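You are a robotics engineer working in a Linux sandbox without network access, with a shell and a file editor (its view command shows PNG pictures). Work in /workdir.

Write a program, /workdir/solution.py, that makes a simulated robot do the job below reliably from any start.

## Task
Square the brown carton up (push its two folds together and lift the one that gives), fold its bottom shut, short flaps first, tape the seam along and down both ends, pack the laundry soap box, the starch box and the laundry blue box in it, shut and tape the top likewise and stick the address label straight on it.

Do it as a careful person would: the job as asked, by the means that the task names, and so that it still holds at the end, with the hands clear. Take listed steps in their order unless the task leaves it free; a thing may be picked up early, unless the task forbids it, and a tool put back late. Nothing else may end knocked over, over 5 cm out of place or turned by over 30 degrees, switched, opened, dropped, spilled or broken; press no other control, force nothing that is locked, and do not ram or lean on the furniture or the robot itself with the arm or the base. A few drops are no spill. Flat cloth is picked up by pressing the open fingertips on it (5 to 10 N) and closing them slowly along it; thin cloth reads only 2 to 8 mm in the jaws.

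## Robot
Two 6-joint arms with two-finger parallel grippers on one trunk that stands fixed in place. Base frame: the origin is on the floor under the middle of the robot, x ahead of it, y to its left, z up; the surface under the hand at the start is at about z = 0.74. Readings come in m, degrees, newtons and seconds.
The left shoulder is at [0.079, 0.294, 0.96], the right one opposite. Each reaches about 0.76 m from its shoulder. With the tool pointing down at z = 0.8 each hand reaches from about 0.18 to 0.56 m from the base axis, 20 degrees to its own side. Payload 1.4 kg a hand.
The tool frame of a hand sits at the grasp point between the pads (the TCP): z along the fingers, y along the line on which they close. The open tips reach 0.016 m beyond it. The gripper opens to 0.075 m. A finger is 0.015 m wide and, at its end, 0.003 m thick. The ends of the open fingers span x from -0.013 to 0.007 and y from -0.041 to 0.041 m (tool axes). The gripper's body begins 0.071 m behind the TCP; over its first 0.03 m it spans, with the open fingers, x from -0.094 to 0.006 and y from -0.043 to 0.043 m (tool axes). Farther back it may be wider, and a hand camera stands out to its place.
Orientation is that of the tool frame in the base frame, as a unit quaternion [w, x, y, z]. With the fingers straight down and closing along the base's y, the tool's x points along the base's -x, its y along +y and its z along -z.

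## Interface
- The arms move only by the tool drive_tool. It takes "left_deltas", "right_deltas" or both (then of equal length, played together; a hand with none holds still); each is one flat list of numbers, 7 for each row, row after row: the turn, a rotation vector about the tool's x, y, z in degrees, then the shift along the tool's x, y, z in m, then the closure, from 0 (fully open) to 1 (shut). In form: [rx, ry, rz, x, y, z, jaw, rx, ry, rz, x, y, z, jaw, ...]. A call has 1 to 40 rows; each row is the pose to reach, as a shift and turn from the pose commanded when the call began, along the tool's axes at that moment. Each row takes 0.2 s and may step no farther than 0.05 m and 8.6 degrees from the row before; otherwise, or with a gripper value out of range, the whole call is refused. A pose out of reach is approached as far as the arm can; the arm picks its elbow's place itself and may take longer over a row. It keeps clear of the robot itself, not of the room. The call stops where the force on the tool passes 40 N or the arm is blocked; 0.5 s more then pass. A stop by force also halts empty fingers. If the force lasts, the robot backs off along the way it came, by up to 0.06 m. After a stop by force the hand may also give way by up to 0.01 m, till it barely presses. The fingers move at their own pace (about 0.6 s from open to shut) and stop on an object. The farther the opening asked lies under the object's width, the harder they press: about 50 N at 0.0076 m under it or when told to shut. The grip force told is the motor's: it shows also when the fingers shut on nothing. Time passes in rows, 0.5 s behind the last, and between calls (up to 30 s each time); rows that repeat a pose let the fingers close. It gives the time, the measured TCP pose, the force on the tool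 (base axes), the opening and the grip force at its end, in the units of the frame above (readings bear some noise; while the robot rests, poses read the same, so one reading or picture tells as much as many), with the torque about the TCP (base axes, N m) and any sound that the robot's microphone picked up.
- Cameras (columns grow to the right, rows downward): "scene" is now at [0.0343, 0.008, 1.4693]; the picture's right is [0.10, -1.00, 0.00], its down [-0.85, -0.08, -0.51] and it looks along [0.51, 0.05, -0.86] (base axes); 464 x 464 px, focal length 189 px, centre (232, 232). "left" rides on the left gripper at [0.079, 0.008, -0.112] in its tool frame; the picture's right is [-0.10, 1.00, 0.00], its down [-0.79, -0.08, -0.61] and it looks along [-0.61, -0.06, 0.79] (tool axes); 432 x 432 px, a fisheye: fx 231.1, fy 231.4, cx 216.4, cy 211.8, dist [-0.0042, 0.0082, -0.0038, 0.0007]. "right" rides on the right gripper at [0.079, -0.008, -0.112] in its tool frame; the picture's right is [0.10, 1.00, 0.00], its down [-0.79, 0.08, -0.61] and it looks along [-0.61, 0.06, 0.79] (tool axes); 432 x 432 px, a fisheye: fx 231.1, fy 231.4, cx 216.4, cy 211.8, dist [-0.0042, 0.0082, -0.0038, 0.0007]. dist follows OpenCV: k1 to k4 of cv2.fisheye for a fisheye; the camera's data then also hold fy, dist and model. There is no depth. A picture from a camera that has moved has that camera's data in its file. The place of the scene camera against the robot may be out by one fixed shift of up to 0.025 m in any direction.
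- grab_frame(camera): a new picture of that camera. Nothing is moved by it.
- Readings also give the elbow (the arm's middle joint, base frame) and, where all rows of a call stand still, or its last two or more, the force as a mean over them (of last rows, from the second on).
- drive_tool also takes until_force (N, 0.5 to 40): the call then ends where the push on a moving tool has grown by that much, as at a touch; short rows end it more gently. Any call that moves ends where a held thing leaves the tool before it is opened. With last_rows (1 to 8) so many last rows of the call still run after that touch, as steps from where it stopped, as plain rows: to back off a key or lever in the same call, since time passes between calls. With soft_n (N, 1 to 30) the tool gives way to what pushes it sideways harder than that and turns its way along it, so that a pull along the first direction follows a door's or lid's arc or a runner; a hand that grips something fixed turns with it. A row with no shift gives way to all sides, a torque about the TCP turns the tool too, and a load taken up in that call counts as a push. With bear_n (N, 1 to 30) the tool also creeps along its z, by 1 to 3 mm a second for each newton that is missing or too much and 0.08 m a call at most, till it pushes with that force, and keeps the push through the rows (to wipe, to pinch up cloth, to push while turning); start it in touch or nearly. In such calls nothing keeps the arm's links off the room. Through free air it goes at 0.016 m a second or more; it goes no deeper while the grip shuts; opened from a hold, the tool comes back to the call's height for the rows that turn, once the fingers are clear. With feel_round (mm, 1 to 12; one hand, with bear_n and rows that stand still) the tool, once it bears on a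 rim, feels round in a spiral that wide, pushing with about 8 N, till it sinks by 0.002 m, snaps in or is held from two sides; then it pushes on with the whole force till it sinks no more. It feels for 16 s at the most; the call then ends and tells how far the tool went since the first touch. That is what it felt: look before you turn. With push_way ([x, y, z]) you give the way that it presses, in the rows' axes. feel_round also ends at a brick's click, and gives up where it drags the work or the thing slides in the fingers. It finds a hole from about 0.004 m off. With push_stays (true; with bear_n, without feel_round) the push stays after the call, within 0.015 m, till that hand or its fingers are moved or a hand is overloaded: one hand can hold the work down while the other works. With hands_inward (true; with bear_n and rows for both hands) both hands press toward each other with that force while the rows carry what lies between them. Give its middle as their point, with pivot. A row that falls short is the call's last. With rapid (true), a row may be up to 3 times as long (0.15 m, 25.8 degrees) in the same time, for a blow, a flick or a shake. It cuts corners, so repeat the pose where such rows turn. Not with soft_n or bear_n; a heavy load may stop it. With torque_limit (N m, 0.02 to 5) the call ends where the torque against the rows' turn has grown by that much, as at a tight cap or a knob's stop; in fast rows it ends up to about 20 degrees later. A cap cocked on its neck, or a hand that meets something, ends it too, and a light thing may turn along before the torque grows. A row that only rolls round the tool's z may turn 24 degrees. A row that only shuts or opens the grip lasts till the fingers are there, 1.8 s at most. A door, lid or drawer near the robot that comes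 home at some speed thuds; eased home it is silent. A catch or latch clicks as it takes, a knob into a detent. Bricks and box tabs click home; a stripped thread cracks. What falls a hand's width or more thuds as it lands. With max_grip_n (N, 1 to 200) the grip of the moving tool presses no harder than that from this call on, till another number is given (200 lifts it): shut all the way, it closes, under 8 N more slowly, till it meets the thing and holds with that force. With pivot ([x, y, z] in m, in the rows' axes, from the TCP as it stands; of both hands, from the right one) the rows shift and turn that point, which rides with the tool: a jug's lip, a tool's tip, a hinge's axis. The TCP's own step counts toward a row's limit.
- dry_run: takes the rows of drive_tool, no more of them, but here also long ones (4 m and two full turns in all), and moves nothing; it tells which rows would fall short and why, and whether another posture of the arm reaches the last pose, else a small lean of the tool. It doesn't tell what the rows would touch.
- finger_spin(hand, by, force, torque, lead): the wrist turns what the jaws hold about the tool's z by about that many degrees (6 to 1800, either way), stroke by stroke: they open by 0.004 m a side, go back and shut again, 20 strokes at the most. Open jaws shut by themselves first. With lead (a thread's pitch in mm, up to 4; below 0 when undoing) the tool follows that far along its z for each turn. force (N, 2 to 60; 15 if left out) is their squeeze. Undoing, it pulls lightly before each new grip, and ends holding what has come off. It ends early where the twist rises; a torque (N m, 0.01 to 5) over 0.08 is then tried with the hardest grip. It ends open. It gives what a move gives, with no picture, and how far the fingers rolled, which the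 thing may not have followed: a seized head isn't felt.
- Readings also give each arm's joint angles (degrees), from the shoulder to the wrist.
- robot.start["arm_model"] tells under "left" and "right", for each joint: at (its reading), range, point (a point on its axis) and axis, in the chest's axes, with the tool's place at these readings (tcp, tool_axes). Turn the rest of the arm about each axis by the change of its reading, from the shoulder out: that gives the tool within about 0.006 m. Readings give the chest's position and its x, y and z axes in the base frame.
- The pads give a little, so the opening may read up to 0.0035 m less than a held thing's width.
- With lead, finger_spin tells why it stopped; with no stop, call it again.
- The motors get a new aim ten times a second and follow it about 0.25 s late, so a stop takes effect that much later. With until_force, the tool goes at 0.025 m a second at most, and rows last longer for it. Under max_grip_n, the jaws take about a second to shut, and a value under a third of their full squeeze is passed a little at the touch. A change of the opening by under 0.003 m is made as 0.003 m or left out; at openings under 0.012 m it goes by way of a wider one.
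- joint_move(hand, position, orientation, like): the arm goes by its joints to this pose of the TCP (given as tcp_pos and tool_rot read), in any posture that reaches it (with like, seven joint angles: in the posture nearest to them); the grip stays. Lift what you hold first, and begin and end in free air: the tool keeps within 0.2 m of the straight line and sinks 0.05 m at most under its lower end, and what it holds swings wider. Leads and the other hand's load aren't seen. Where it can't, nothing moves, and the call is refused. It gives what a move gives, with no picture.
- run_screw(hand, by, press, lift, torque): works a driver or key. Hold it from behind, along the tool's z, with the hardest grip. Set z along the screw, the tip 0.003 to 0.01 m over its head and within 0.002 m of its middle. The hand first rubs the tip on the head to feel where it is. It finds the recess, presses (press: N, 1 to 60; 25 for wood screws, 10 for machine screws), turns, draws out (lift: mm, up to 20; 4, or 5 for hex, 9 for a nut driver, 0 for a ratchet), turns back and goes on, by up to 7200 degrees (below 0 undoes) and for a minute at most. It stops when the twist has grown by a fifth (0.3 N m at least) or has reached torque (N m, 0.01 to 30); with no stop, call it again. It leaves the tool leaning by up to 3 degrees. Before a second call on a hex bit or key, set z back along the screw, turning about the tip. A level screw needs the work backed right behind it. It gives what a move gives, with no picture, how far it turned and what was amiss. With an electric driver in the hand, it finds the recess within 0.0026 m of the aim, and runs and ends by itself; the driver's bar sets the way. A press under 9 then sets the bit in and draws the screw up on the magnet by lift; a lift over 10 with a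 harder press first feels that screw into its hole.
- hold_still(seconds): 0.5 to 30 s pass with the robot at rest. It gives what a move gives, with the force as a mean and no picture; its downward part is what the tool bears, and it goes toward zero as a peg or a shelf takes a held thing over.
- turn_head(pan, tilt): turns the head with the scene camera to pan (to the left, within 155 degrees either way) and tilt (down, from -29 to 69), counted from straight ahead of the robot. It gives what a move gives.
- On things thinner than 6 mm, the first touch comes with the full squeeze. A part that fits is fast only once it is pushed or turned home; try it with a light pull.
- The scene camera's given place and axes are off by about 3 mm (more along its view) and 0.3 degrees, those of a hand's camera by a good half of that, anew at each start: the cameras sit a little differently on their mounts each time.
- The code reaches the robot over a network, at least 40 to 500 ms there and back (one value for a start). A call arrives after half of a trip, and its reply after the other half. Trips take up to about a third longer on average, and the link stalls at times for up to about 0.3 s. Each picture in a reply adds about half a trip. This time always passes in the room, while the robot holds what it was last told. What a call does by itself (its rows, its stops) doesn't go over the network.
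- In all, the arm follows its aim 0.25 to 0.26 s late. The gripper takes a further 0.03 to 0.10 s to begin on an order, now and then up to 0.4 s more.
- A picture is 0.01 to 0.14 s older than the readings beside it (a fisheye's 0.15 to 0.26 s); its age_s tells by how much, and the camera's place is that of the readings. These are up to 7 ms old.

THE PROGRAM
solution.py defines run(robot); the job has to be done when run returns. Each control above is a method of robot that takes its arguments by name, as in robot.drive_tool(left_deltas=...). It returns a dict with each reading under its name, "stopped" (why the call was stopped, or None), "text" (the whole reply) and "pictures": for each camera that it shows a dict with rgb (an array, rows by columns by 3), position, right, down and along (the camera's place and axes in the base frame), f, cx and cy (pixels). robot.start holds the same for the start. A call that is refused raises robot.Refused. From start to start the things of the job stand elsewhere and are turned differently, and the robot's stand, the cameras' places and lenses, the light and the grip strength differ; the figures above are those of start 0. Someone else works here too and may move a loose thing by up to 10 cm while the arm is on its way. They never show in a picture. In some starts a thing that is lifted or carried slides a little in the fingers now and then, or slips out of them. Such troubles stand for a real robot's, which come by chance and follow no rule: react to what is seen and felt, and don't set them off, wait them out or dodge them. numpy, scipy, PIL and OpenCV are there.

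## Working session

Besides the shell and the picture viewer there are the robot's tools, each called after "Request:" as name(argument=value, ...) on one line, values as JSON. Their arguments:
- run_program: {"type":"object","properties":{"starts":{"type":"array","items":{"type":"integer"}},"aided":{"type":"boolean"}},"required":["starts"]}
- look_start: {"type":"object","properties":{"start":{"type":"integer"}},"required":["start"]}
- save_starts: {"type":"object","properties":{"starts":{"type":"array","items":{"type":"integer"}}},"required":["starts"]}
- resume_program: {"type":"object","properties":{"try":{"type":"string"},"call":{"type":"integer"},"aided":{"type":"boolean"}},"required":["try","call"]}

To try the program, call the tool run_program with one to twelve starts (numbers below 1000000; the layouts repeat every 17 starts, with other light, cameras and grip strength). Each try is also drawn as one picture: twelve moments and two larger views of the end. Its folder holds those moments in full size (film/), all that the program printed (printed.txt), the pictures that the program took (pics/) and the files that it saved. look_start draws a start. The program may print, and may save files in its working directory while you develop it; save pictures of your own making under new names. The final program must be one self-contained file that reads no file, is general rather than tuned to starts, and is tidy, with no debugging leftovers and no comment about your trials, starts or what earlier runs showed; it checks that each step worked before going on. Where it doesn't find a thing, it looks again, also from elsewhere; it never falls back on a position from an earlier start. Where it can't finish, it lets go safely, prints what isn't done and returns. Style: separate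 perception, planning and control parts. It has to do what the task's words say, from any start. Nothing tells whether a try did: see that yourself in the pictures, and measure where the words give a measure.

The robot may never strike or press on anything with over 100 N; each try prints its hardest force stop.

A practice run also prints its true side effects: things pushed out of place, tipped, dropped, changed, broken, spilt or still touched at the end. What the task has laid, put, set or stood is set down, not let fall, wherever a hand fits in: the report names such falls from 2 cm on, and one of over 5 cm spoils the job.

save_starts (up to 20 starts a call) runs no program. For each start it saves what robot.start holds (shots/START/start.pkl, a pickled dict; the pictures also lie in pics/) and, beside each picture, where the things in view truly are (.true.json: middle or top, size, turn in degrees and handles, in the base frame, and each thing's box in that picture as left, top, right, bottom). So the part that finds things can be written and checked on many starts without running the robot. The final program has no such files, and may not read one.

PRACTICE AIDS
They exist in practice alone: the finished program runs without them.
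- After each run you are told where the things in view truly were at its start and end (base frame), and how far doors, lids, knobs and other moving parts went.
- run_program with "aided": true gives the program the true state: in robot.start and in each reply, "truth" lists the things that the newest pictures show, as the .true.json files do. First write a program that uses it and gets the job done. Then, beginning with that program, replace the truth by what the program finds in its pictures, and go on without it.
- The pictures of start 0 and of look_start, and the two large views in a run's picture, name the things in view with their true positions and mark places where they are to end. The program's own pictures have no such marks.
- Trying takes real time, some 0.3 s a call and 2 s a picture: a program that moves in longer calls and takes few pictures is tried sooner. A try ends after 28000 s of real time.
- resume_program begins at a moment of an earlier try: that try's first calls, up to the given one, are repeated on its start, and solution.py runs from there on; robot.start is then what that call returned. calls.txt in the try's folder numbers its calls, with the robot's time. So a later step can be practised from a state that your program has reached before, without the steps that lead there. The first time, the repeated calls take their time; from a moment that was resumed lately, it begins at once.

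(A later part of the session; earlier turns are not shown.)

Request:
run_program(starts=[92,93,94,95,96,97,98,99,119,120,121,122], aided=false)

```text
start 92: the program ran to its end; ended at 1169 s after 559 calls; force stops 0; side effects: none; picture: runs/115_start92/film.png
truly, at the start (base frame, m): brown carton middle [0.397, -0.125, 0.742], turned -75.0 degrees; laundry soap box middle [0.339, 0.067, 0.755], turned 33.0 degrees; brown carton inside top [0.357, -0.136, 0.813], turned -75.0 degrees; starch box middle [0.447, 0.081, 0.758], turned 113.0 degrees; laundry blue box middle [0.377, 0.215, 0.757], turned -156.0 degrees; address label middle [0.559, 0.081, 0.815], turned -119.0 degrees; brown carton left bottom flap middle [0.312, -0.117, 0.748], turned to 0.0 degrees (shut 90.0, open 0.0); brown carton front bottom flap middle [0.316, -0.147, 0.742], turned to 0.0 degrees (shut 90.0, open 0.0); brown carton left wall middle [0.389, -0.096, 0.748], turned to 2.0 degrees (shut 90.0, open 0.0); brown carton back bottom flap middle [0.352, -0.282, 0.751], turned to 0.0 degrees (shut 90.0, open 0.0); brown carton back wall middle [0.433, -0.26, 0.751], turned to 178.0 degrees (shut 90.0, open 0.0); brown carton left top flap middle [0.467, -0.075, 0.748], turned to 0.0 degrees (shut 90.0, open 0.0); brown carton front top flap middle [0.478, -0.103, 0.742], turned to 0.0 degrees (shut 90.0, open 0.0); brown carton back top flap middle [0.514, -0.239, 0.751], turned to 0.0 degrees (shut 90.0, open 0.0); label feeder middle [0.581, 0.068, 0.777], turned -119.0 degrees; blue tape gun middle [0.438, -0.503, 0.769], turned 5.0 degrees
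truly, at the end (base frame, m): brown carton middle [0.47, -0.106, 0.79], turned -53.0 degrees; brown carton inside top [0.413, -0.149, 0.748], turned -53.0 degrees; address label middle [0.427, -0.137, 0.84], turned -145.0 degrees; blue tape gun middle [0.437, -0.502, 0.769], turned 7.0 degrees
truly, parts that move: brown carton left bottom flap turns from 90 (shut) to 0 (open) degrees: 0 at the start, 0 to 142.1 on the way, 89.7 at the end; brown carton front bottom flap turns from 90 (shut) to 0 (open) degrees: 0 at the start, -1.5 to 90.4 on the way, 90 at the end; brown carton left wall turns from 90 (shut) to 0 (open) degrees: 2 at the start, 2 to 135 on the way, 88 at the end; brown carton back bottom flap turns from 90 (shut) to 0 (open) degrees: 0 at the start, -18.3 to 90.4 on the way, 90 at the end; brown carton back wall turns from 90 (shut) to 0 (open) degrees: 178 at the start, 45 to 178 on the way, 92 at the end; brown carton left top flap turns from 90 (shut) to 0 (open) degrees: 0 at the start, 0 to 131.8 on the way, 90 at the end; brown carton front top flap turns from 90 (shut) to 0 (open) degrees: 0 at the start, -21.2 to 90.4 on the way, 90.3 at the end; brown carton back top flap turns from 90 (shut) to 0 (open) degrees: 0 at the start, 0 to 90.4 on the way, 90 at the end
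Mishap: a move was stopped in row 5 (left hand): the held thing left the tool; the commanded pose is now the measured one
The label covers 105% of its size on the carton and is 0.8 degrees off straight.
The carton is packed, taped and labelled.

start 93: the program ran to its end; ended at 1096 s after 549 calls; force stops 0; side effects: none; picture: runs/115_start93/film.png
truly, at the start (base frame, m): brown carton middle [0.44, -0.169, 0.742], turned -70.0 degrees; laundry soap box middle [0.411, 0.012, 0.755], turned -26.0 degrees; brown carton inside top [0.4, -0.183, 0.813], turned -70.0 degrees; starch box middle [0.353, 0.116, 0.758], turned 15.0 degrees; laundry blue box middle [0.467, 0.197, 0.757], turned -88.0 degrees; address label middle [0.598, 0.075, 0.815], turned -120.0 degrees; brown carton left bottom flap middle [0.354, -0.168, 0.748], turned to 0.0 degrees (shut 90.0, open 0.0); brown carton front bottom flap middle [0.361, -0.197, 0.742], turned to 0.0 degrees (shut 90.0, open 0.0); brown carton left wall middle [0.43, -0.141, 0.748], turned to 2.0 degrees (shut 90.0, open 0.0); brown carton back bottom flap middle [0.409, -0.329, 0.751], turned to 0.0 degrees (shut 90.0, open 0.0); brown carton left top flap middle [0.505, -0.113, 0.748], turned to 0.0 degrees (shut 90.0, open 0.0); brown carton front top flap middle [0.519, -0.14, 0.742], turned to 0.0 degrees (shut 90.0, open 0.0); brown carton back wall middle [0.488, -0.3, 0.751], turned to 178.0 degrees (shut 90.0, open 0.0); brown carton back top flap middle [0.566, -0.272, 0.751], turned to 0.0 degrees (shut 90.0, open 0.0); label feeder middle [0.621, 0.062, 0.777], turned -120.0 degrees; blue tape gun middle [0.488, -0.503, 0.769], turned 5.0 degrees
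truly, at the end (base frame, m): brown carton middle [0.487, -0.11, 0.79], turned -53.0 degrees; brown carton inside top [0.43, -0.153, 0.748], turned -53.0 degrees; address label middle [0.446, -0.142, 0.84], turned -143.0 degrees; blue tape gun middle [0.49, -0.505, 0.769], turned 5.0 degrees
truly, parts that move: brown carton left bottom flap turns from 90 (shut) to 0 (open) degrees: 0 at the start, 0 to 139.6 on the way, 89.7 at the end; brown carton front bottom flap turns from 90 (shut) to 0 (open) degrees: 0 at the start, -1.5 to 90.4 on the way, 90 at the end; brown carton left wall turns from 90 (shut) to 0 (open) degrees: 2 at the start, 2 to 135 on the way, 87.2 at the end; brown carton back bottom flap turns from 90 (shut) to 0 (open) degrees: 0 at the start, -18.1 to 90.4 on the way, 90 at the end; brown carton left top flap turns from 90 (shut) to 0 (open) degrees: 0 at the start, 0 to 132.4 on the way, 90 at the end; brown carton front top flap turns from 90 (shut) to 0 (open) degrees: 0 at the start, -20.7 to 90.4 on the way, 90.3 at the end; brown carton back wall turns from 90 (shut) to 0 (open) degrees: 178 at the start, 45 to 178 on the way, 92.8 at the end; brown carton back top flap turns from 90 (shut) to 0 (open) degrees: 0 at the start, -0.1 to 90.4 on the way, 90.1 at the end
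The label covers 105% of its size on the carton and is 0.0 degrees off straight.
The carton is packed, taped and labelled.

start 94: the program ran to its end; ended at 1080 s after 632 calls; force stops 0; side effects: none; picture: runs/115_start94/film.png
truly, at the start (base frame, m): brown carton middle [0.389, -0.046, 0.742], turned -104.0 degrees; laundry soap box middle [0.346, 0.198, 0.755], turned -71.0 degrees; brown carton inside top [0.348, -0.036, 0.813], turned -104.0 degrees; starch box middle [0.322, 0.378, 0.758], turned -30.0 degrees; laundry blue box middle [0.469, 0.107, 0.757], turned -4.0 degrees; address label middle [0.52, 0.222, 0.815], turned -98.0 degrees; brown carton front bottom flap middle [0.308, -0.026, 0.742], turned to 0.0 degrees (shut 90.0, open 0.0); brown carton back bottom flap middle [0.275, -0.162, 0.751], turned to 0.0 degrees (shut 90.0, open 0.0); brown carton left bottom flap middle [0.319, 0.002, 0.748], turned to 0.0 degrees (shut 90.0, open 0.0); brown carton back wall middle [0.356, -0.182, 0.751], turned to 178.0 degrees (shut 90.0, open 0.0); brown carton left wall middle [0.396, -0.017, 0.748], turned to 2.0 degrees (shut 90.0, open 0.0); label feeder middle [0.546, 0.219, 0.777], turned -98.0 degrees; brown carton left top flap middle [0.474, -0.035, 0.748], turned to 0.0 degrees (shut 90.0, open 0.0); brown carton front top flap middle [0.471, -0.066, 0.742], turned to 0.0 degrees (shut 90.0, open 0.0); brown carton back top flap middle [0.438, -0.202, 0.751], turned to 0.0 degrees (shut 90.0, open 0.0); blue tape gun middle [0.388, -0.403, 0.769], turned 5.0 degrees
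truly, at the end (base frame, m): brown carton middle [0.35, -0.198, 0.79], turned 124.0 degrees; brown carton inside top [0.41, -0.158, 0.748], turned 124.0 degrees; address label middle [0.395, -0.172, 0.84], turned -146.0 degrees; blue tape gun middle [0.398, -0.402, 0.769], turned 6.0 degrees
truly, parts that move: brown carton front bottom flap turns from 90 (shut) to 0 (open) degrees: 0 at the start, -0.8 to 90.3 on the way, 90 at the end; brown carton back bottom flap turns from 90 (shut) to 0 (open) degrees: 0 at the start, -28.1 to 90.4 on the way, 90 at the end; brown carton left bottom flap turns from 90 (shut) to 0 (open) degrees: 0 at the start, 0 to 141.6 on the way, 89.7 at the end; brown carton back wall turns from 90 (shut) to 0 (open) degrees: 178 at the start, 45 to 178 on the way, 91.5 at the end; brown carton left wall turns from 90 (shut) to 0 (open) degrees: 2 at the start, 2 to 135 on the way, 88.5 at the end; brown carton left top flap turns from 90 (shut) to 0 (open) degrees: 0 at the start, 0 to 129.4 on the way, 89.9 at the end; brown carton front top flap turns from 90 (shut) to 0 (open) degrees: 0 at the start, -0.1 to 90.4 on the way, 90.3 at the end; brown carton back top flap turns from 90 (shut) to 0 (open) degrees: 0 at the start, -19.8 to 90.3 on the way, 90.2 at the end
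The label covers 103% of its size on the carton and is 0.7 degrees off straight.
Mishap: something is in the way of the right hand
Mishap: something is in the way of the right hand
Mishap: something is in the way of the right hand
Mishap: something is in the way of the right hand
Mishap: something is in the way of the right hand
Mishap: something is in the way of the right hand
Mishap: something is in the way of the right hand
Mishap: something is in the way of the right hand
Mishap: something is in the way of the right hand
Mishap: something is in the way of the right hand
Could not put the tape gun back: something is in the way of the right hand.
While clearing up: something is in the way of the right hand
Mishap: the tape gun is not where it should be
Not done: put the tape gun back.

start 95: the program ran to its end; ended at 1248 s after 583 calls; force stops 0; side effects: none; picture: runs/115_start95/film.png
truly, at the start (base frame, m): brown carton middle [0.333, 0.02, 0.742], turned -66.0 degrees; laundry soap box middle [0.253, 0.214, 0.755], turned -147.0 degrees; brown carton inside top [0.294, 0.003, 0.813], turned -66.0 degrees; starch box middle [0.361, 0.224, 0.758], turned -14.0 degrees; laundry blue box middle [0.283, 0.36, 0.757], turned -176.0 degrees; address label middle [0.483, 0.223, 0.815], turned -53.0 degrees; brown carton left bottom flap middle [0.247, 0.015, 0.748], turned to 0.0 degrees (shut 90.0, open 0.0); brown carton front bottom flap middle [0.256, -0.015, 0.742], turned to 0.0 degrees (shut 90.0, open 0.0); brown carton left wall middle [0.32, 0.047, 0.748], turned to 2.0 degrees (shut 90.0, open 0.0); brown carton back bottom flap middle [0.314, -0.142, 0.751], turned to 0.0 degrees (shut 90.0, open 0.0); brown carton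 left top flap middle [0.393, 0.08, 0.748], turned to 0.0 degrees (shut 90.0, open 0.0); brown carton back wall middle [0.39, -0.107, 0.751], turned to 178.0 degrees (shut 90.0, open 0.0); brown carton front top flap middle [0.409, 0.055, 0.742], turned to 0.0 degrees (shut 90.0, open 0.0); label feeder middle [0.504, 0.239, 0.777], turned -53.0 degrees; brown carton back top flap middle [0.467, -0.073, 0.751], turned to 0.0 degrees (shut 90.0, open 0.0)
truly, at the end (base frame, m): brown carton middle [0.375, -0.211, 0.79], turned 129.0 degrees; brown carton inside top [0.43, -0.165, 0.748], turned 129.0 degrees; address label middle [0.413, -0.18, 0.841], turned -142.0 degrees; blue tape gun middle [0.395, -0.402, 0.769], turned 4.0 degrees
truly, parts that move: brown carton left bottom flap turns from 90 (shut) to 0 (open) degrees: 0 at the start, 0 to 138.8 on the way, 89.7 at the end; brown carton front bottom flap turns from 90 (shut) to 0 (open) degrees: 0 at the start, -1.5 to 90.4 on the way, 90 at the end; brown carton left wall turns from 90 (shut) to 0 (open) degrees: 2 at the start, 2 to 135 on the way, 88.2 at the end; brown carton back bottom flap turns from 90 (shut) to 0 (open) degrees: 0 at the start, -29.5 to 90.4 on the way, 90 at the end; brown carton left top flap turns from 90 (shut) to 0 (open) degrees: 0 at the start, -17.1 to 123.2 on the way, 89.9 at the end; brown carton back wall turns from 90 (shut) to 0 (open) degrees: 178 at the start, 45 to 178 on the way, 91.8 at the end; brown carton front top flap turns from 90 (shut) to 0 (open) degrees: 0 at the start, -0.4 to 90.4 on the way, 90.2 at the end; brown carton back top flap turns from 90 (shut) to 0 (open) degrees: 0 at the start, -0.7 to 90.3 on the way, 90.2 at the end
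Mishap: the laundry soap box is not where it should be
Mishap: the laundry soap box is not where it should be
The label covers 99% of its size on the carton and is 1.0 degrees off straight.
The carton is packed, taped and labelled.

start 96: the program ran to its end; ended at 1068 s after 539 calls; force stops 0; side effects: none; picture: runs/115_start96/film.png
truly, at the start (base frame, m): laundry soap box middle [0.473, 0.226, 0.755], turned 20.0 degrees; brown carton inside top [0.497, -0.076, 0.813], turned -130.0 degrees; starch box middle [0.391, 0.1, 0.758], turned 167.0 degrees; laundry blue box middle [0.365, 0.196, 0.757], turned -122.0 degrees; address label middle [0.636, 0.173, 0.815], turned -95.0 degrees; brown carton back bottom flap middle [0.375, -0.156, 0.751], turned to 0.0 degrees (shut 90.0, open 0.0); brown carton back wall middle [0.439, -0.21, 0.751], turned to 178.0 degrees (shut 90.0, open 0.0); brown carton front bottom flap middle [0.465, -0.049, 0.742], turned to 0.0 degrees (shut 90.0, open 0.0); brown carton left bottom flap middle [0.487, -0.028, 0.748], turned to 0.0 degrees (shut 90.0, open 0.0); brown carton back top flap middle [0.503, -0.264, 0.751], turned to 0.0 degrees (shut 90.0, open 0.0); brown carton left wall middle [0.548, -0.08, 0.748], turned to 2.0 degrees (shut 90.0, open 0.0); brown carton left top flap middle [0.609, -0.131, 0.748], turned to 0.0 degrees (shut 90.0, open 0.0); label feeder middle [0.662, 0.171, 0.777], turned -95.0 degrees
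truly, at the end (base frame, m): brown carton middle [0.409, -0.187, 0.79], turned 128.0 degrees; brown carton inside top [0.465, -0.143, 0.748], turned 128.0 degrees; address label middle [0.449, -0.152, 0.84], turned -139.0 degrees
truly, parts that move: brown carton back bottom flap turns from 90 (shut) to 0 (open) degrees: 0 at the start, -17.9 to 90.4 on the way, 90 at the end; brown carton back wall turns from 90 (shut) to 0 (open) degrees: 178 at the start, 45 to 178 on the way, 92.8 at the end; brown carton front bottom flap turns from 90 (shut) to 0 (open) degrees: 0 at the start, -1.5 to 90.3 on the way, 90 at the end; brown carton left bottom flap turns from 90 (shut) to 0 (open) degrees: 0 at the start, 0 to 144.7 on the way, 89.7 at the end; brown carton back top flap turns from 90 (shut) to 0 (open) degrees: 0 at the start, -17.1 to 90.4 on the way, 90.2 at the end; brown carton left wall turns from 90 (shut) to 0 (open) degrees: 2 at the start, 2 to 135 on the way, 87.2 at the end; brown carton left top flap turns from 90 (shut) to 0 (open) degrees: 0 at the start, 0 to 129.6 on the way, 89.9 at the end; brown carton right top flap turns from 90 (shut) to 0 (open) degrees: -0 at the start, -0 to 134.1 on the way, 89.9 at the end
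Mishap: a move was stopped in row 9 (left hand): the held thing left the tool; the commanded pose is now the measured one
The label covers 103% of its size on the carton and is 2.4 degrees off straight.
The carton is packed, taped and labelled.

start 97: the program ran to its end; ended at 1042 s after 561 calls; force stops 0; side effects: none; picture: runs/115_start97/film.png
truly, at the start (base frame, m): laundry soap box middle [0.326, 0.03, 0.755], turned -90.0 degrees; brown carton inside top [0.428, -0.18, 0.813], turned -90.0 degrees; starch box middle [0.353, 0.202, 0.758], turned 81.0 degrees; laundry blue box middle [0.465, 0.214, 0.757], turned -158.0 degrees; address label middle [0.58, 0.06, 0.815], turned -90.0 degrees; brown carton front bottom flap middle [0.386, -0.18, 0.742], turned to 0.0 degrees (shut 90.0, open 0.0); brown carton left bottom flap middle [0.39, -0.15, 0.748], turned to 0.0 degrees (shut 90.0, open 0.0); brown carton back bottom flap middle [0.386, -0.32, 0.751], turned to 0.0 degrees (shut 90.0, open 0.0); brown carton left wall middle [0.47, -0.15, 0.748], turned to 2.0 degrees (shut 90.0, open 0.0); brown carton back wall middle [0.47, -0.32, 0.751], turned to 178.0 degrees (shut 90.0, open 0.0); brown carton left top flap middle [0.55, -0.15, 0.748], turned to 0.0 degrees (shut 90.0, open 0.0); brown carton front top flap middle [0.554, -0.18, 0.742], turned to 0.0 degrees (shut 90.0, open 0.0); brown carton back top flap middle [0.554, -0.32, 0.751], turned to 0.0 degrees (shut 90.0, open 0.0); label feeder middle [0.606, 0.06, 0.777], turned -90.0 degrees; blue tape gun middle [0.488, -0.553, 0.769], turned 5.0 degrees
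truly, at the end (base frame, m): brown carton middle [0.503, -0.101, 0.79], turned -53.0 degrees; brown carton inside top [0.446, -0.144, 0.748], turned -53.0 degrees; address label middle [0.462, -0.135, 0.84], turned -144.0 degrees; blue tape gun middle [0.481, -0.551, 0.769], turned 7.0 degrees
truly, parts that move: brown carton front bottom flap turns from 90 (shut) to 0 (open) degrees: 0 at the start, -1.5 to 90.4 on the way, 90 at the end; brown carton left bottom flap turns from 90 (shut) to 0 (open) degrees: 0 at the start, 0 to 142.2 on the way, 89.7 at the end; brown carton back bottom flap turns from 90 (shut) to 0 (open) degrees: 0 at the start, -17.9 to 90.4 on the way, 90 at the end; brown carton left wall turns from 90 (shut) to 0 (open) degrees: 2 at the start, 2 to 135 on the way, 87.2 at the end; brown carton back wall turns from 90 (shut) to 0 (open) degrees: 178 at the start, 45 to 178 on the way, 92.8 at the end; brown carton left top flap turns from 90 (shut) to 0 (open) degrees: 0 at the start, 0 to 131.6 on the way, 90 at the end; brown carton front top flap turns from 90 (shut) to 0 (open) degrees: 0 at the start, -20.6 to 90.3 on the way, 90.3 at the end; brown carton back top flap turns from 90 (shut) to 0 (open) degrees: 0 at the start, 0 to 90.4 on the way, 90.1 at the end
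Mishap: the starch box has been moved
The label covers 103% of its size on the carton and is 0.9 degrees off straight.
The carton is packed, taped and labelled.

start 98: the program ran to its end; ended at 1011 s after 560 calls; force stops 0; side effects: none; picture: runs/115_start98/film.png
truly, at the start (base frame, m): brown carton middle [0.493, -0.137, 0.742], turned -77.0 degrees; laundry soap box middle [0.449, 0.066, 0.755], turned 2.0 degrees; brown carton inside top [0.452, -0.147, 0.813], turned -77.0 degrees; starch box middle [0.368, 0.193, 0.758], turned 167.0 degrees; laundry blue box middle [0.5, 0.289, 0.757], turned -77.0 degrees; address label middle [0.566, 0.174, 0.815], turned -89.0 degrees; brown carton left bottom flap middle [0.408, -0.126, 0.748], turned to 0.0 degrees (shut 90.0, open 0.0); brown carton front bottom flap middle [0.411, -0.157, 0.742], turned to 0.0 degrees (shut 90.0, open 0.0); brown carton left wall middle [0.486, -0.108, 0.748], turned to 2.0 degrees (shut 90.0, open 0.0); brown carton back bottom flap middle [0.444, -0.293, 0.751], turned to 0.0 degrees (shut 90.0, open 0.0); brown carton left top flap middle [0.564, -0.089, 0.748], turned to 0.0 degrees (shut 90.0, open 0.0); brown carton back wall middle [0.525, -0.273, 0.751], turned to 178.0 degrees (shut 90.0, open 0.0); brown carton front top flap middle [0.574, -0.118, 0.742], turned to 0.0 degrees (shut 90.0, open 0.0); brown carton back top flap middle [0.607, -0.254, 0.751], turned to 0.0 degrees (shut 90.0, open 0.0)
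truly, at the end (base frame, m): brown carton middle [0.462, -0.111, 0.79], turned -54.0 degrees; brown carton inside top [0.404, -0.153, 0.748], turned -54.0 degrees; address label middle [0.418, -0.146, 0.84], turned -145.0 degrees; brown carton back wall middle [0.35, -0.2, 0.79], turned to 92.8 degrees (shut 90.0, open 0.0)
truly, parts that move: brown carton left bottom flap turns from 90 (shut) to 0 (open) degrees: 0 at the start, 0 to 141.4 on the way, 89.7 at the end; brown carton front bottom flap turns from 90 (shut) to 0 (open) degrees: 0 at the start, -1.5 to 90.4 on the way, 90 at the end; brown carton left wall turns from 90 (shut) to 0 (open) degrees: 2 at the start, 2 to 135 on the way, 87.2 at the end; brown carton back bottom flap turns from 90 (shut) to 0 (open) degrees: 0 at the start, -19.2 to 90.4 on the way, 90 at the end; brown carton left top flap turns from 90 (shut) to 0 (open) degrees: 0 at the start, 0 to 133.7 on the way, 90 at the end; brown carton back wall turns from 90 (shut) to 0 (open) degrees: 178 at the start, 45 to 178 on the way, 92.8 at the end; brown carton front top flap turns from 90 (shut) to 0 (open) degrees: 0 at the start, -22.3 to 90.4 on the way, 90.3 at the end; brown carton back top flap turns from 90 (shut) to 0 (open) degrees: 0 at the start, 0 to 90.4 on the way, 90.1 at the end
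Mishap: the laundry soap box is not where it should be
The label covers 105% of its size on the carton and is 1.1 degrees off straight.
The carton is packed, taped and labelled.

start 99: the program ran to its end; ended at 1198 s after 574 calls; force stops 0; side effects: none; picture: runs/115_start99/film.png
truly, at the start (base frame, m): brown carton middle [0.337, -0.164, 0.742], turned -75.0 degrees; laundry soap box middle [0.468, 0.249, 0.755], turned -4.0 degrees; brown carton inside top [0.296, -0.175, 0.813], turned -75.0 degrees; starch box middle [0.333, 0.058, 0.758], turned 55.0 degrees; laundry blue box middle [0.322, 0.25, 0.757], turned -122.0 degrees; address label middle [0.505, 0.065, 0.815], turned -85.0 degrees; brown carton back wall middle [0.373, -0.299, 0.751], turned to 178.0 degrees (shut 90.0, open 0.0); brown carton back top flap middle [0.454, -0.278, 0.751], turned to 0.0 degrees (shut 90.0, open 0.0); brown carton left wall middle [0.329, -0.135, 0.748], turned to 2.0 degrees (shut 90.0, open 0.0); brown carton back bottom flap middle [0.292, -0.321, 0.751], turned to 0.0 degrees (shut 90.0, open 0.0); brown carton front top flap middle [0.418, -0.142, 0.742], turned to 0.0 degrees (shut 90.0, open 0.0); brown carton left top flap middle [0.406, -0.114, 0.748], turned to 0.0 degrees (shut 90.0, open 0.0); brown carton front bottom flap middle [0.256, -0.186, 0.742], turned to 0.0 degrees (shut 90.0, open 0.0); brown carton left bottom flap middle [0.252, -0.156, 0.748], turned to 0.0 degrees (shut 90.0, open 0.0); label feeder middle [0.531, 0.067, 0.777], turned -85.0 degrees; blue tape gun middle [0.438, -0.503, 0.769], turned 5.0 degrees
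truly, at the end (base frame, m): brown carton middle [0.498, -0.109, 0.79], turned -53.0 degrees; brown carton inside top [0.441, -0.152, 0.748], turned -53.0 degrees; address label middle [0.456, -0.139, 0.84], turned -144.0 degrees; blue tape gun middle [0.444, -0.501, 0.769], turned 6.0 degrees
truly, parts that move: brown carton back wall turns from 90 (shut) to 0 (open) degrees: 178 at the start, 45 to 178 on the way, 92.8 at the end; brown carton back top flap turns from 90 (shut) to 0 (open) degrees: 0 at the start, -0.4 to 90.4 on the way, 90 at the end; brown carton left wall turns from 90 (shut) to 0 (open) degrees: 2 at the start, 2 to 135 on the way, 87.2 at the end; brown carton back bottom flap turns from 90 (shut) to 0 (open) degrees: 0 at the start, -17.2 to 90.3 on the way, 90 at the end; brown carton front top flap turns from 90 (shut) to 0 (open) degrees: 0 at the start, -19.1 to 90.3 on the way, 90.3 at the end; brown carton left top flap turns from 90 (shut) to 0 (open) degrees: 0 at the start, 0 to 131.2 on the way, 90 at the end; brown carton front bottom flap turns from 90 (shut) to 0 (open) degrees: 0 at the start, -1.5 to 90.4 on the way, 90 at the end; brown carton left bottom flap turns from 90 (shut) to 0 (open) degrees: 0 at the start, 0 to 143.3 on the way, 89.7 at the end
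Mishap: a move was stopped in row 6 (right hand): the held thing left the tool; the commanded pose is now the measured one
The label covers 105% of its size on the carton and is 0.7 degrees off straight.
The carton is packed, taped and labelled.

start 119: the program ran to its end; ended at 1113 s after 549 calls; force stops 0; side effects: none; picture: runs/115_start119/film.png
truly, at the start (base frame, m): brown carton middle [0.445, -0.088, 0.742], turned -88.0 degrees; laundry soap box middle [0.358, 0.17, 0.755], turned -145.0 degrees; brown carton inside top [0.403, -0.09, 0.813], turned -88.0 degrees; starch box middle [0.535, 0.088, 0.758], turned -168.0 degrees; laundry blue box middle [0.346, 0.267, 0.757], turned 44.0 degrees; address label middle [0.499, 0.217, 0.815], turned -71.0 degrees; brown carton left bottom flap middle [0.364, -0.061, 0.748], turned to 0.0 degrees (shut 90.0, open 0.0); brown carton front bottom flap middle [0.361, -0.092, 0.742], turned to 0.0 degrees (shut 90.0, open 0.0); brown carton left wall middle [0.444, -0.058, 0.748], turned to 2.0 degrees (shut 90.0, open 0.0); brown carton back bottom flap middle [0.366, -0.231, 0.751], turned to 0.0 degrees (shut 90.0, open 0.0); brown carton back wall middle [0.45, -0.228, 0.751], turned to 178.0 degrees (shut 90.0, open 0.0); brown carton left top flap middle [0.524, -0.055, 0.748], turned to 0.0 degrees (shut 90.0, open 0.0); brown carton front top flap middle [0.529, -0.085, 0.742], turned to 0.0 degrees (shut 90.0, open 0.0); brown carton back top flap middle [0.534, -0.225, 0.751], turned to 0.0 degrees (shut 90.0, open 0.0); label feeder middle [0.523, 0.225, 0.777], turned -71.0 degrees; leaflet middle [0.745, -0.131, 0.873], turned -93.0 degrees
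truly, at the end (base frame, m): brown carton middle [0.486, -0.109, 0.79], turned -52.0 degrees; brown carton inside top [0.43, -0.153, 0.748], turned -52.0 degrees; address label middle [0.446, -0.142, 0.84], turned -143.0 degrees
truly, parts that move: brown carton left bottom flap turns from 90 (shut) to 0 (open) degrees: 0 at the start, 0 to 145.5 on the way, 89.7 at the end; brown carton front bottom flap turns from 90 (shut) to 0 (open) degrees: 0 at the start, -1.5 to 90.4 on the way, 90 at the end; brown carton left wall turns from 90 (shut) to 0 (open) degrees: 2 at the start, 2 to 135 on the way, 87.2 at the end; brown carton back bottom flap turns from 90 (shut) to 0 (open) degrees: 0 at the start, -18.4 to 90.4 on the way, 90 at the end; brown carton back wall turns from 90 (shut) to 0 (open) degrees: 178 at the start, 45 to 178 on the way, 92.8 at the end; brown carton left top flap turns from 90 (shut) to 0 (open) degrees: 0 at the start, 0 to 133.3 on the way, 90 at the end; brown carton front top flap turns from 90 (shut) to 0 (open) degrees: 0 at the start, -20 to 90.4 on the way, 90.3 at the end; brown carton back top flap turns from 90 (shut) to 0 (open) degrees: 0 at the start, 0 to 90.4 on the way, 90.1 at the end
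Mishap: a move was stopped in row 7 (right hand): the held thing left the tool; the commanded pose is now the measured one
The label covers 104% of its size on the carton and is 1.0 degrees off straight.
The carton is packed, taped and labelled.

start 120: the program ran to its end; ended at 1212 s after 633 calls; force stops 1, the hardest at 42 N; side effects: none; picture: runs/115_start120/film.png
truly, at the start (base frame, m): laundry soap box middle [0.372, 0.26, 0.755], turned -2.0 degrees; brown carton inside top [0.504, -0.099, 0.813], turned -122.0 degrees; starch box middle [0.349, -0.026, 0.758], turned 8.0 degrees; laundry blue box middle [0.432, 0.166, 0.757], turned -160.0 degrees; address label middle [0.57, 0.127, 0.815], turned -57.0 degrees; brown carton back bottom flap middle [0.394, -0.195, 0.751], turned to 0.0 degrees (shut 90.0, open 0.0); brown carton right bottom flap middle [0.381, -0.223, 0.744], turned to -0.0 degrees (shut 90.0, open 0.0); brown carton back wall middle [0.465, -0.24, 0.751], turned to 178.0 degrees (shut 90.0, open 0.0); brown carton front bottom flap middle [0.469, -0.077, 0.742], turned to 0.0 degrees (shut 90.0, open 0.0); brown carton left bottom flap middle [0.488, -0.054, 0.748], turned to 0.0 degrees (shut 90.0, open 0.0); brown carton back top flap middle [0.536, -0.285, 0.751], turned to 0.0 degrees (shut 90.0, open 0.0); brown carton left wall middle [0.556, -0.096, 0.748], turned to 2.0 degrees (shut 90.0, open 0.0); label feeder middle [0.592, 0.142, 0.777], turned -57.0 degrees; brown carton left top flap middle [0.623, -0.139, 0.748], turned to 0.0 degrees (shut 90.0, open 0.0); blue tape gun middle [0.488, -0.453, 0.769], turned 5.0 degrees
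truly, at the end (base frame, m): brown carton middle [0.387, -0.219, 0.79], turned 127.0 degrees; brown carton inside top [0.445, -0.176, 0.748], turned 127.0 degrees; address label middle [0.428, -0.192, 0.84], turned -145.0 degrees; blue tape gun middle [0.495, -0.457, 0.769], turned 5.0 degrees; brown carton front top flap middle [0.416, -0.198, 0.838], turned to 90.3 degrees (shut 90.0, open 0.0)
truly, parts that move: brown carton back bottom flap turns from 90 (shut) to 0 (open) degrees: 0 at the start, -17.4 to 90.4 on the way, 90 at the end; brown carton right bottom flap turns from 90 (shut) to 0 (open) degrees: -0 at the start, -0.9 to 149.4 on the way, 89.7 at the end; brown carton back wall turns from 90 (shut) to 0 (open) degrees: 178 at the start, 58.4 to 178 on the way, 92.8 at the end; brown carton front bottom flap turns from 90 (shut) to 0 (open) degrees: 0 at the start, -7.6 to 90.4 on the way, 90 at the end; brown carton left bottom flap turns from 90 (shut) to 0 (open) degrees: 0 at the start, 0 to 101.9 on the way, 89.7 at the end; brown carton back top flap turns from 90 (shut) to 0 (open) degrees: 0 at the start, -26.8 to 90.4 on the way, 90.3 at the end; brown carton left wall turns from 90 (shut) to 0 (open) degrees: 2 at the start, 2 to 121.7 on the way, 87.2 at the end; brown carton left top flap turns from 90 (shut) to 0 (open) degrees: 0 at the start, 0 to 130.3 on the way, 90 at the end
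Mishap: a move was stopped in row 7 (right hand): the held thing left the tool; the commanded pose is now the measured one
Mishap: a move was stopped in row 21 (right hand): the force on the tool passed its limit at 42 N (the readings are from after the stop); the commanded pose is now the measured one
Mishap: a short flap has not stayed folded
Mishap: the hand has not got hold of the flap
The label covers 104% of its size on the carton and is 0.7 degrees off straight.
The carton is packed, taped and labelled.

start 121: the program ran to its end; ended at 1132 s after 568 calls; force stops 0; side effects: none; picture: runs/115_start121/film.png
truly, at the start (base frame, m): brown carton middle [0.452, -0.294, 0.742], turned -93.0 degrees; laundry soap box middle [0.445, 0.152, 0.755], turned 131.0 degrees; brown carton inside top [0.41, -0.292, 0.813], turned -93.0 degrees; starch box middle [0.403, -0.06, 0.758], turned -54.0 degrees; laundry blue box middle [0.668, 0.045, 0.757], turned 52.0 degrees; address label middle [0.546, -0.097, 0.815], turned -78.0 degrees; brown carton left bottom flap middle [0.374, -0.26, 0.748], turned to 0.0 degrees (shut 90.0, open 0.0); brown carton front bottom flap middle [0.368, -0.29, 0.742], turned to 0.0 degrees (shut 90.0, open 0.0); brown carton left wall middle [0.454, -0.263, 0.748], turned to 2.0 degrees (shut 90.0, open 0.0); brown carton back bottom flap middle [0.362, -0.429, 0.751], turned to 0.0 degrees (shut 90.0, open 0.0); brown carton left top flap middle [0.533, -0.267, 0.748], turned to 0.0 degrees (shut 90.0, open 0.0); brown carton back wall middle [0.445, -0.433, 0.751], turned to 178.0 degrees (shut 90.0, open 0.0); brown carton front top flap middle [0.536, -0.298, 0.742], turned to 0.0 degrees (shut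 90.0, open 0.0); brown carton back top flap middle [0.529, -0.437, 0.751], turned to 0.0 degrees (shut 90.0, open 0.0); label feeder middle [0.571, -0.091, 0.777], turned -78.0 degrees
truly, at the end (base frame, m): brown carton middle [0.504, -0.201, 0.79], turned -60.0 degrees; address label middle [0.457, -0.228, 0.84], turned -147.0 degrees; brown carton back wall middle [0.383, -0.279, 0.79], turned to 92.8 degrees (shut 90.0, open 0.0); brown carton back top flap middle [0.414, -0.261, 0.838], turned to 90.1 degrees (shut 90.0, open 0.0)
truly, parts that move: brown carton left bottom flap turns from 90 (shut) to 0 (open) degrees: 0 at the start, 0 to 142 on the way, 89.7 at the end; brown carton front bottom flap turns from 90 (shut) to 0 (open) degrees: 0 at the start, -1.5 to 90.4 on the way, 90 at the end; brown carton left wall turns from 90 (shut) to 0 (open) degrees: 2 at the start, 2 to 135 on the way, 87.2 at the end; brown carton back bottom flap turns from 90 (shut) to 0 (open) degrees: 0 at the start, -17.5 to 90.4 on the way, 90 at the end; brown carton left top flap turns from 90 (shut) to 0 (open) degrees: 0 at the start, 0 to 129.4 on the way, 90 at the end; brown carton back wall turns from 90 (shut) to 0 (open) degrees: 178 at the start, 45 to 178 on the way, 92.8 at the end; brown carton front top flap turns from 90 (shut) to 0 (open) degrees: 0 at the start, -15.5 to 90.4 on the way, 90.3 at the end; brown carton back top flap turns from 90 (shut) to 0 (open) degrees: 0 at the start, 0 to 90.4 on the way, 90.1 at the end
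Mishap: a move was stopped in row 13 (left hand): the held thing left the tool; the commanded pose is now the measured one
Mishap: a move was stopped in row 5 (right hand): the held thing left the tool; the commanded pose is now the measured one
The label covers 106% of its size on the carton and is 3.0 degrees off straight.
The carton is packed, taped and labelled.

start 122: the program ran to its end; ended at 1198 s after 561 calls; force stops 0; side effects: none; picture: runs/115_start122/film.png
truly, at the start (base frame, m): brown carton middle [0.382, -0.169, 0.742], turned -62.0 degrees; laundry soap box middle [0.408, 0.114, 0.755], turned -2.0 degrees; brown carton inside top [0.345, -0.189, 0.813], turned -62.0 degrees; starch box middle [0.368, 0.264, 0.758], turned 86.0 degrees; laundry blue box middle [0.298, 0.144, 0.757], turned -147.0 degrees; address label middle [0.58, 0.116, 0.815], turned -66.0 degrees; brown carton left bottom flap middle [0.297, -0.181, 0.748], turned to 0.0 degrees (shut 90.0, open 0.0); brown carton front bottom flap middle [0.308, -0.209, 0.742], turned to 0.0 degrees (shut 90.0, open 0.0); brown carton left wall middle [0.367, -0.143, 0.748], turned to 2.0 degrees (shut 90.0, open 0.0); brown carton back bottom flap middle [0.374, -0.332, 0.751], turned to 0.0 degrees (shut 90.0, open 0.0); brown carton back wall middle [0.448, -0.293, 0.751], turned to 178.0 degrees (shut 90.0, open 0.0); brown carton left top flap middle [0.438, -0.105, 0.748], turned to 0.0 degrees (shut 90.0, open 0.0); brown carton front top flap middle [0.456, -0.13, 0.742], turned to 0.0 degrees (shut 90.0, open 0.0); brown carton back top flap middle [0.522, -0.253, 0.751], turned to 0.0 degrees (shut 90.0, open 0.0); blue tape gun middle [0.438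, -0.503, 0.769], turned 5.0 degrees
truly, at the end (base frame, m): brown carton middle [0.456, -0.134, 0.79], turned -53.0 degrees; brown carton inside top [0.399, -0.177, 0.748], turned -53.0 degrees; address label middle [0.417, -0.167, 0.84], turned -145.0 degrees; blue tape gun middle [0.442, -0.503, 0.769], turned 5.0 degrees; brown carton back wall middle [0.345, -0.225, 0.79], turned to 92.8 degrees (shut 90.0, open 0.0); brown carton back top flap middle [0.374, -0.204, 0.838], turned to 90.0 degrees (shut 90.0, open 0.0)
truly, parts that move: brown carton left bottom flap turns from 90 (shut) to 0 (open) degrees: 0 at the start, 0 to 139.3 on the way, 89.7 at the end; brown carton front bottom flap turns from 90 (shut) to 0 (open) degrees: 0 at the start, -1.5 to 90.4 on the way, 90 at the end; brown carton left wall turns from 90 (shut) to 0 (open) degrees: 2 at the start, 2 to 135 on the way, 87.2 at the end; brown carton back bottom flap turns from 90 (shut) to 0 (open) degrees: 0 at the start, -19.4 to 90.4 on the way, 90 at the end; brown carton back wall turns from 90 (shut) to 0 (open) degrees: 178 at the start, 45 to 178 on the way, 92.8 at the end; brown carton left top flap turns from 90 (shut) to 0 (open) degrees: 0 at the start, 0 to 129.1 on the way, 90 at the end; brown carton front top flap turns from 90 (shut) to 0 (open) degrees: 0 at the start, -21.4 to 90.3 on the way, 90.3 at the end; brown carton back top flap turns from 90 (shut) to 0 (open) degrees: 0 at the start, -0.1 to 90.4 on the way, 90 at the end
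Mishap: a move was stopped in row 39 (right hand): the held thing left the tool; the commanded pose is now the measured one
The label covers 102% of its size on the carton and is 0.7 degrees off straight.
The carton is packed, taped and labelled.
```

```bash
cd /workdir && tail -110 runs/115_start94/calls.txt | cut -c1-220 | head -70; grep -n "in the way" -B25 -A8 lib/*.py | sed -n 1,120p
```

```text
523 926.4 s drive_tool
524 927.4 s drive_tool
525 935.6 s drive_tool
526 941.5 s drive_tool
527 941.6 s grab_frame
528 947.4 s drive_tool
529 947.5 s grab_frame
530 948.9 s drive_tool
531 949.0 s grab_frame
532 950.2 s drive_tool
533 951.4 s drive_tool
534 952.4 s drive_tool
535 953.9 s drive_tool
536 954.0 s grab_frame
537 956.5 s drive_tool
538 956.6 s grab_frame
539 958.2 s drive_tool
540 959.2 s drive_tool
541 960.0 s joint_move
542 961.6 s hold_still
543 963.8 s drive_tool
544 965.4 s drive_tool
545 966.4 s drive_tool
546 967.4 s drive_tool
547 968.2 s joint_move
548 969.8 s hold_still
549 971.1 s drive_tool
550 972.6 s drive_tool
551 973.6 s drive_tool
552 974.5 s joint_move
553 976.0 s hold_still
554 977.3 s drive_tool
555 978.9 s drive_tool
556 979.9 s drive_tool
557 980.7 s joint_move
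558 982.3 s hold_still
559 983.6 s drive_tool
560 985.2 s drive_tool
561 986.2 s drive_tool
562 987.0 s joint_move
563 988.6 s hold_still
564 989.9 s drive_tool
565 991.5 s drive_tool
566 992.6 s drive_tool
567 993.4 s joint_move
568 995.0 s hold_still
569 996.3 s drive_tool
570 997.9 s drive_tool
571 998.8 s drive_tool
572 999.6 s joint_move
573 1001.2 s hold_still
574 1002.5 s drive_tool
575 1004.1 s drive_tool
576 1005.1 s drive_tool
577 1006.1 s drive_tool
578 1006.9 s joint_move
579 1008.5 s hold_still
580 1009.8 s drive_tool
581 1011.4 s drive_tool
582 1012.4 s drive_tool
583 1013.4 s drive_tool
584 1014.2 s joint_move
585 1015.8 s hold_still
586 1017.0 s drive_tool
587 1018.4 s drive_tool
588 1019.4 s drive_tool
589 1020.4 s drive_tool
590 1021.2 s joint_move
591 1022.5 s drive_tool
592 1024.1 s drive_tool
lib/60_control.py-112-    def rest(self, arm):
lib/60_control.py-113-        self.trim[arm] = np.clip(self.lag(arm), -MAX_TRIM, MAX_TRIM)
lib/60_control.py-114-
lib/60_control.py-115-    def relax(self, arm):
lib/60_control.py-116-        """Sets the command to where the arm is, so that it no longer presses."""
lib/60_control.py-117-        self.aim[arm], self.trim[arm], self.give[arm] = arm.reading, np.zeros(6), np.zeros(6)
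lib/60_control.py-118-        with suppress(Failed):
lib/60_control.py-119-            self.call("joint_move", hand=arm.name, position=arm.reading.p.tolist(), like=np.insert(arm.joints, 2, 0).tolist(),
lib/60_control.py-120-                      orientation=np.roll(Rotation.from_matrix(arm.reading.R).as_quat(), 1).tolist())
lib/60_control.py-121-
lib/60_control.py-122-    def anchor(self, arm):
lib/60_control.py-123-        """In free air: if the arm lags more than its joints can trail, the command is not where it was thought to be, and is set anew."""
lib/60_control.py-124-        astray = np.any(np.abs(self.lag(arm)) > MAX_LAG)
lib/60_control.py-125-        if astray:
lib/60_control.py-126-            SPY.say('resync', arm.name, np.round(self.lag(arm), 1))  # DEV
lib/60_control.py-127-            self.relax(arm)
lib/60_control.py-128-        return astray
lib/60_control.py-129-
lib/60_control.py-130-    def settle(self, poses, tolerance=0.0015):
lib/60_control.py-131-        """In free air: brings the hands' fingertips to {arm: pose} exactly."""
lib/60_control.py-132-        for _ in range(3):
lib/60_control.py-133-            for arm in poses:
lib/60_control.py-134-                if arm.force > 24:
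lib/60_control.py-135-                    arm.barred.append(arm.joints)
lib/60_control.py-136-                    self.relax(arm)
lib/60_control.py:137:                    raise Failed(f"something is in the way of the {arm.name} hand")
lib/60_control.py-138-                self.rest(arm)
lib/60_control.py-139-            paths = {arm: [pose] for arm, pose in poses.items() if norm(arm.pose(TIP) - pose(TIP)) > tolerance}
lib/60_control.py-140-            if not paths:
lib/60_control.py-141-                return
lib/60_control.py-142-            self.follow(paths)
lib/60_control.py-143-
lib/60_control.py-144-    def travel(self, arm, pose, opening=None):
lib/60_control.py-145-        """Takes a hand to a pose through free air."""
```

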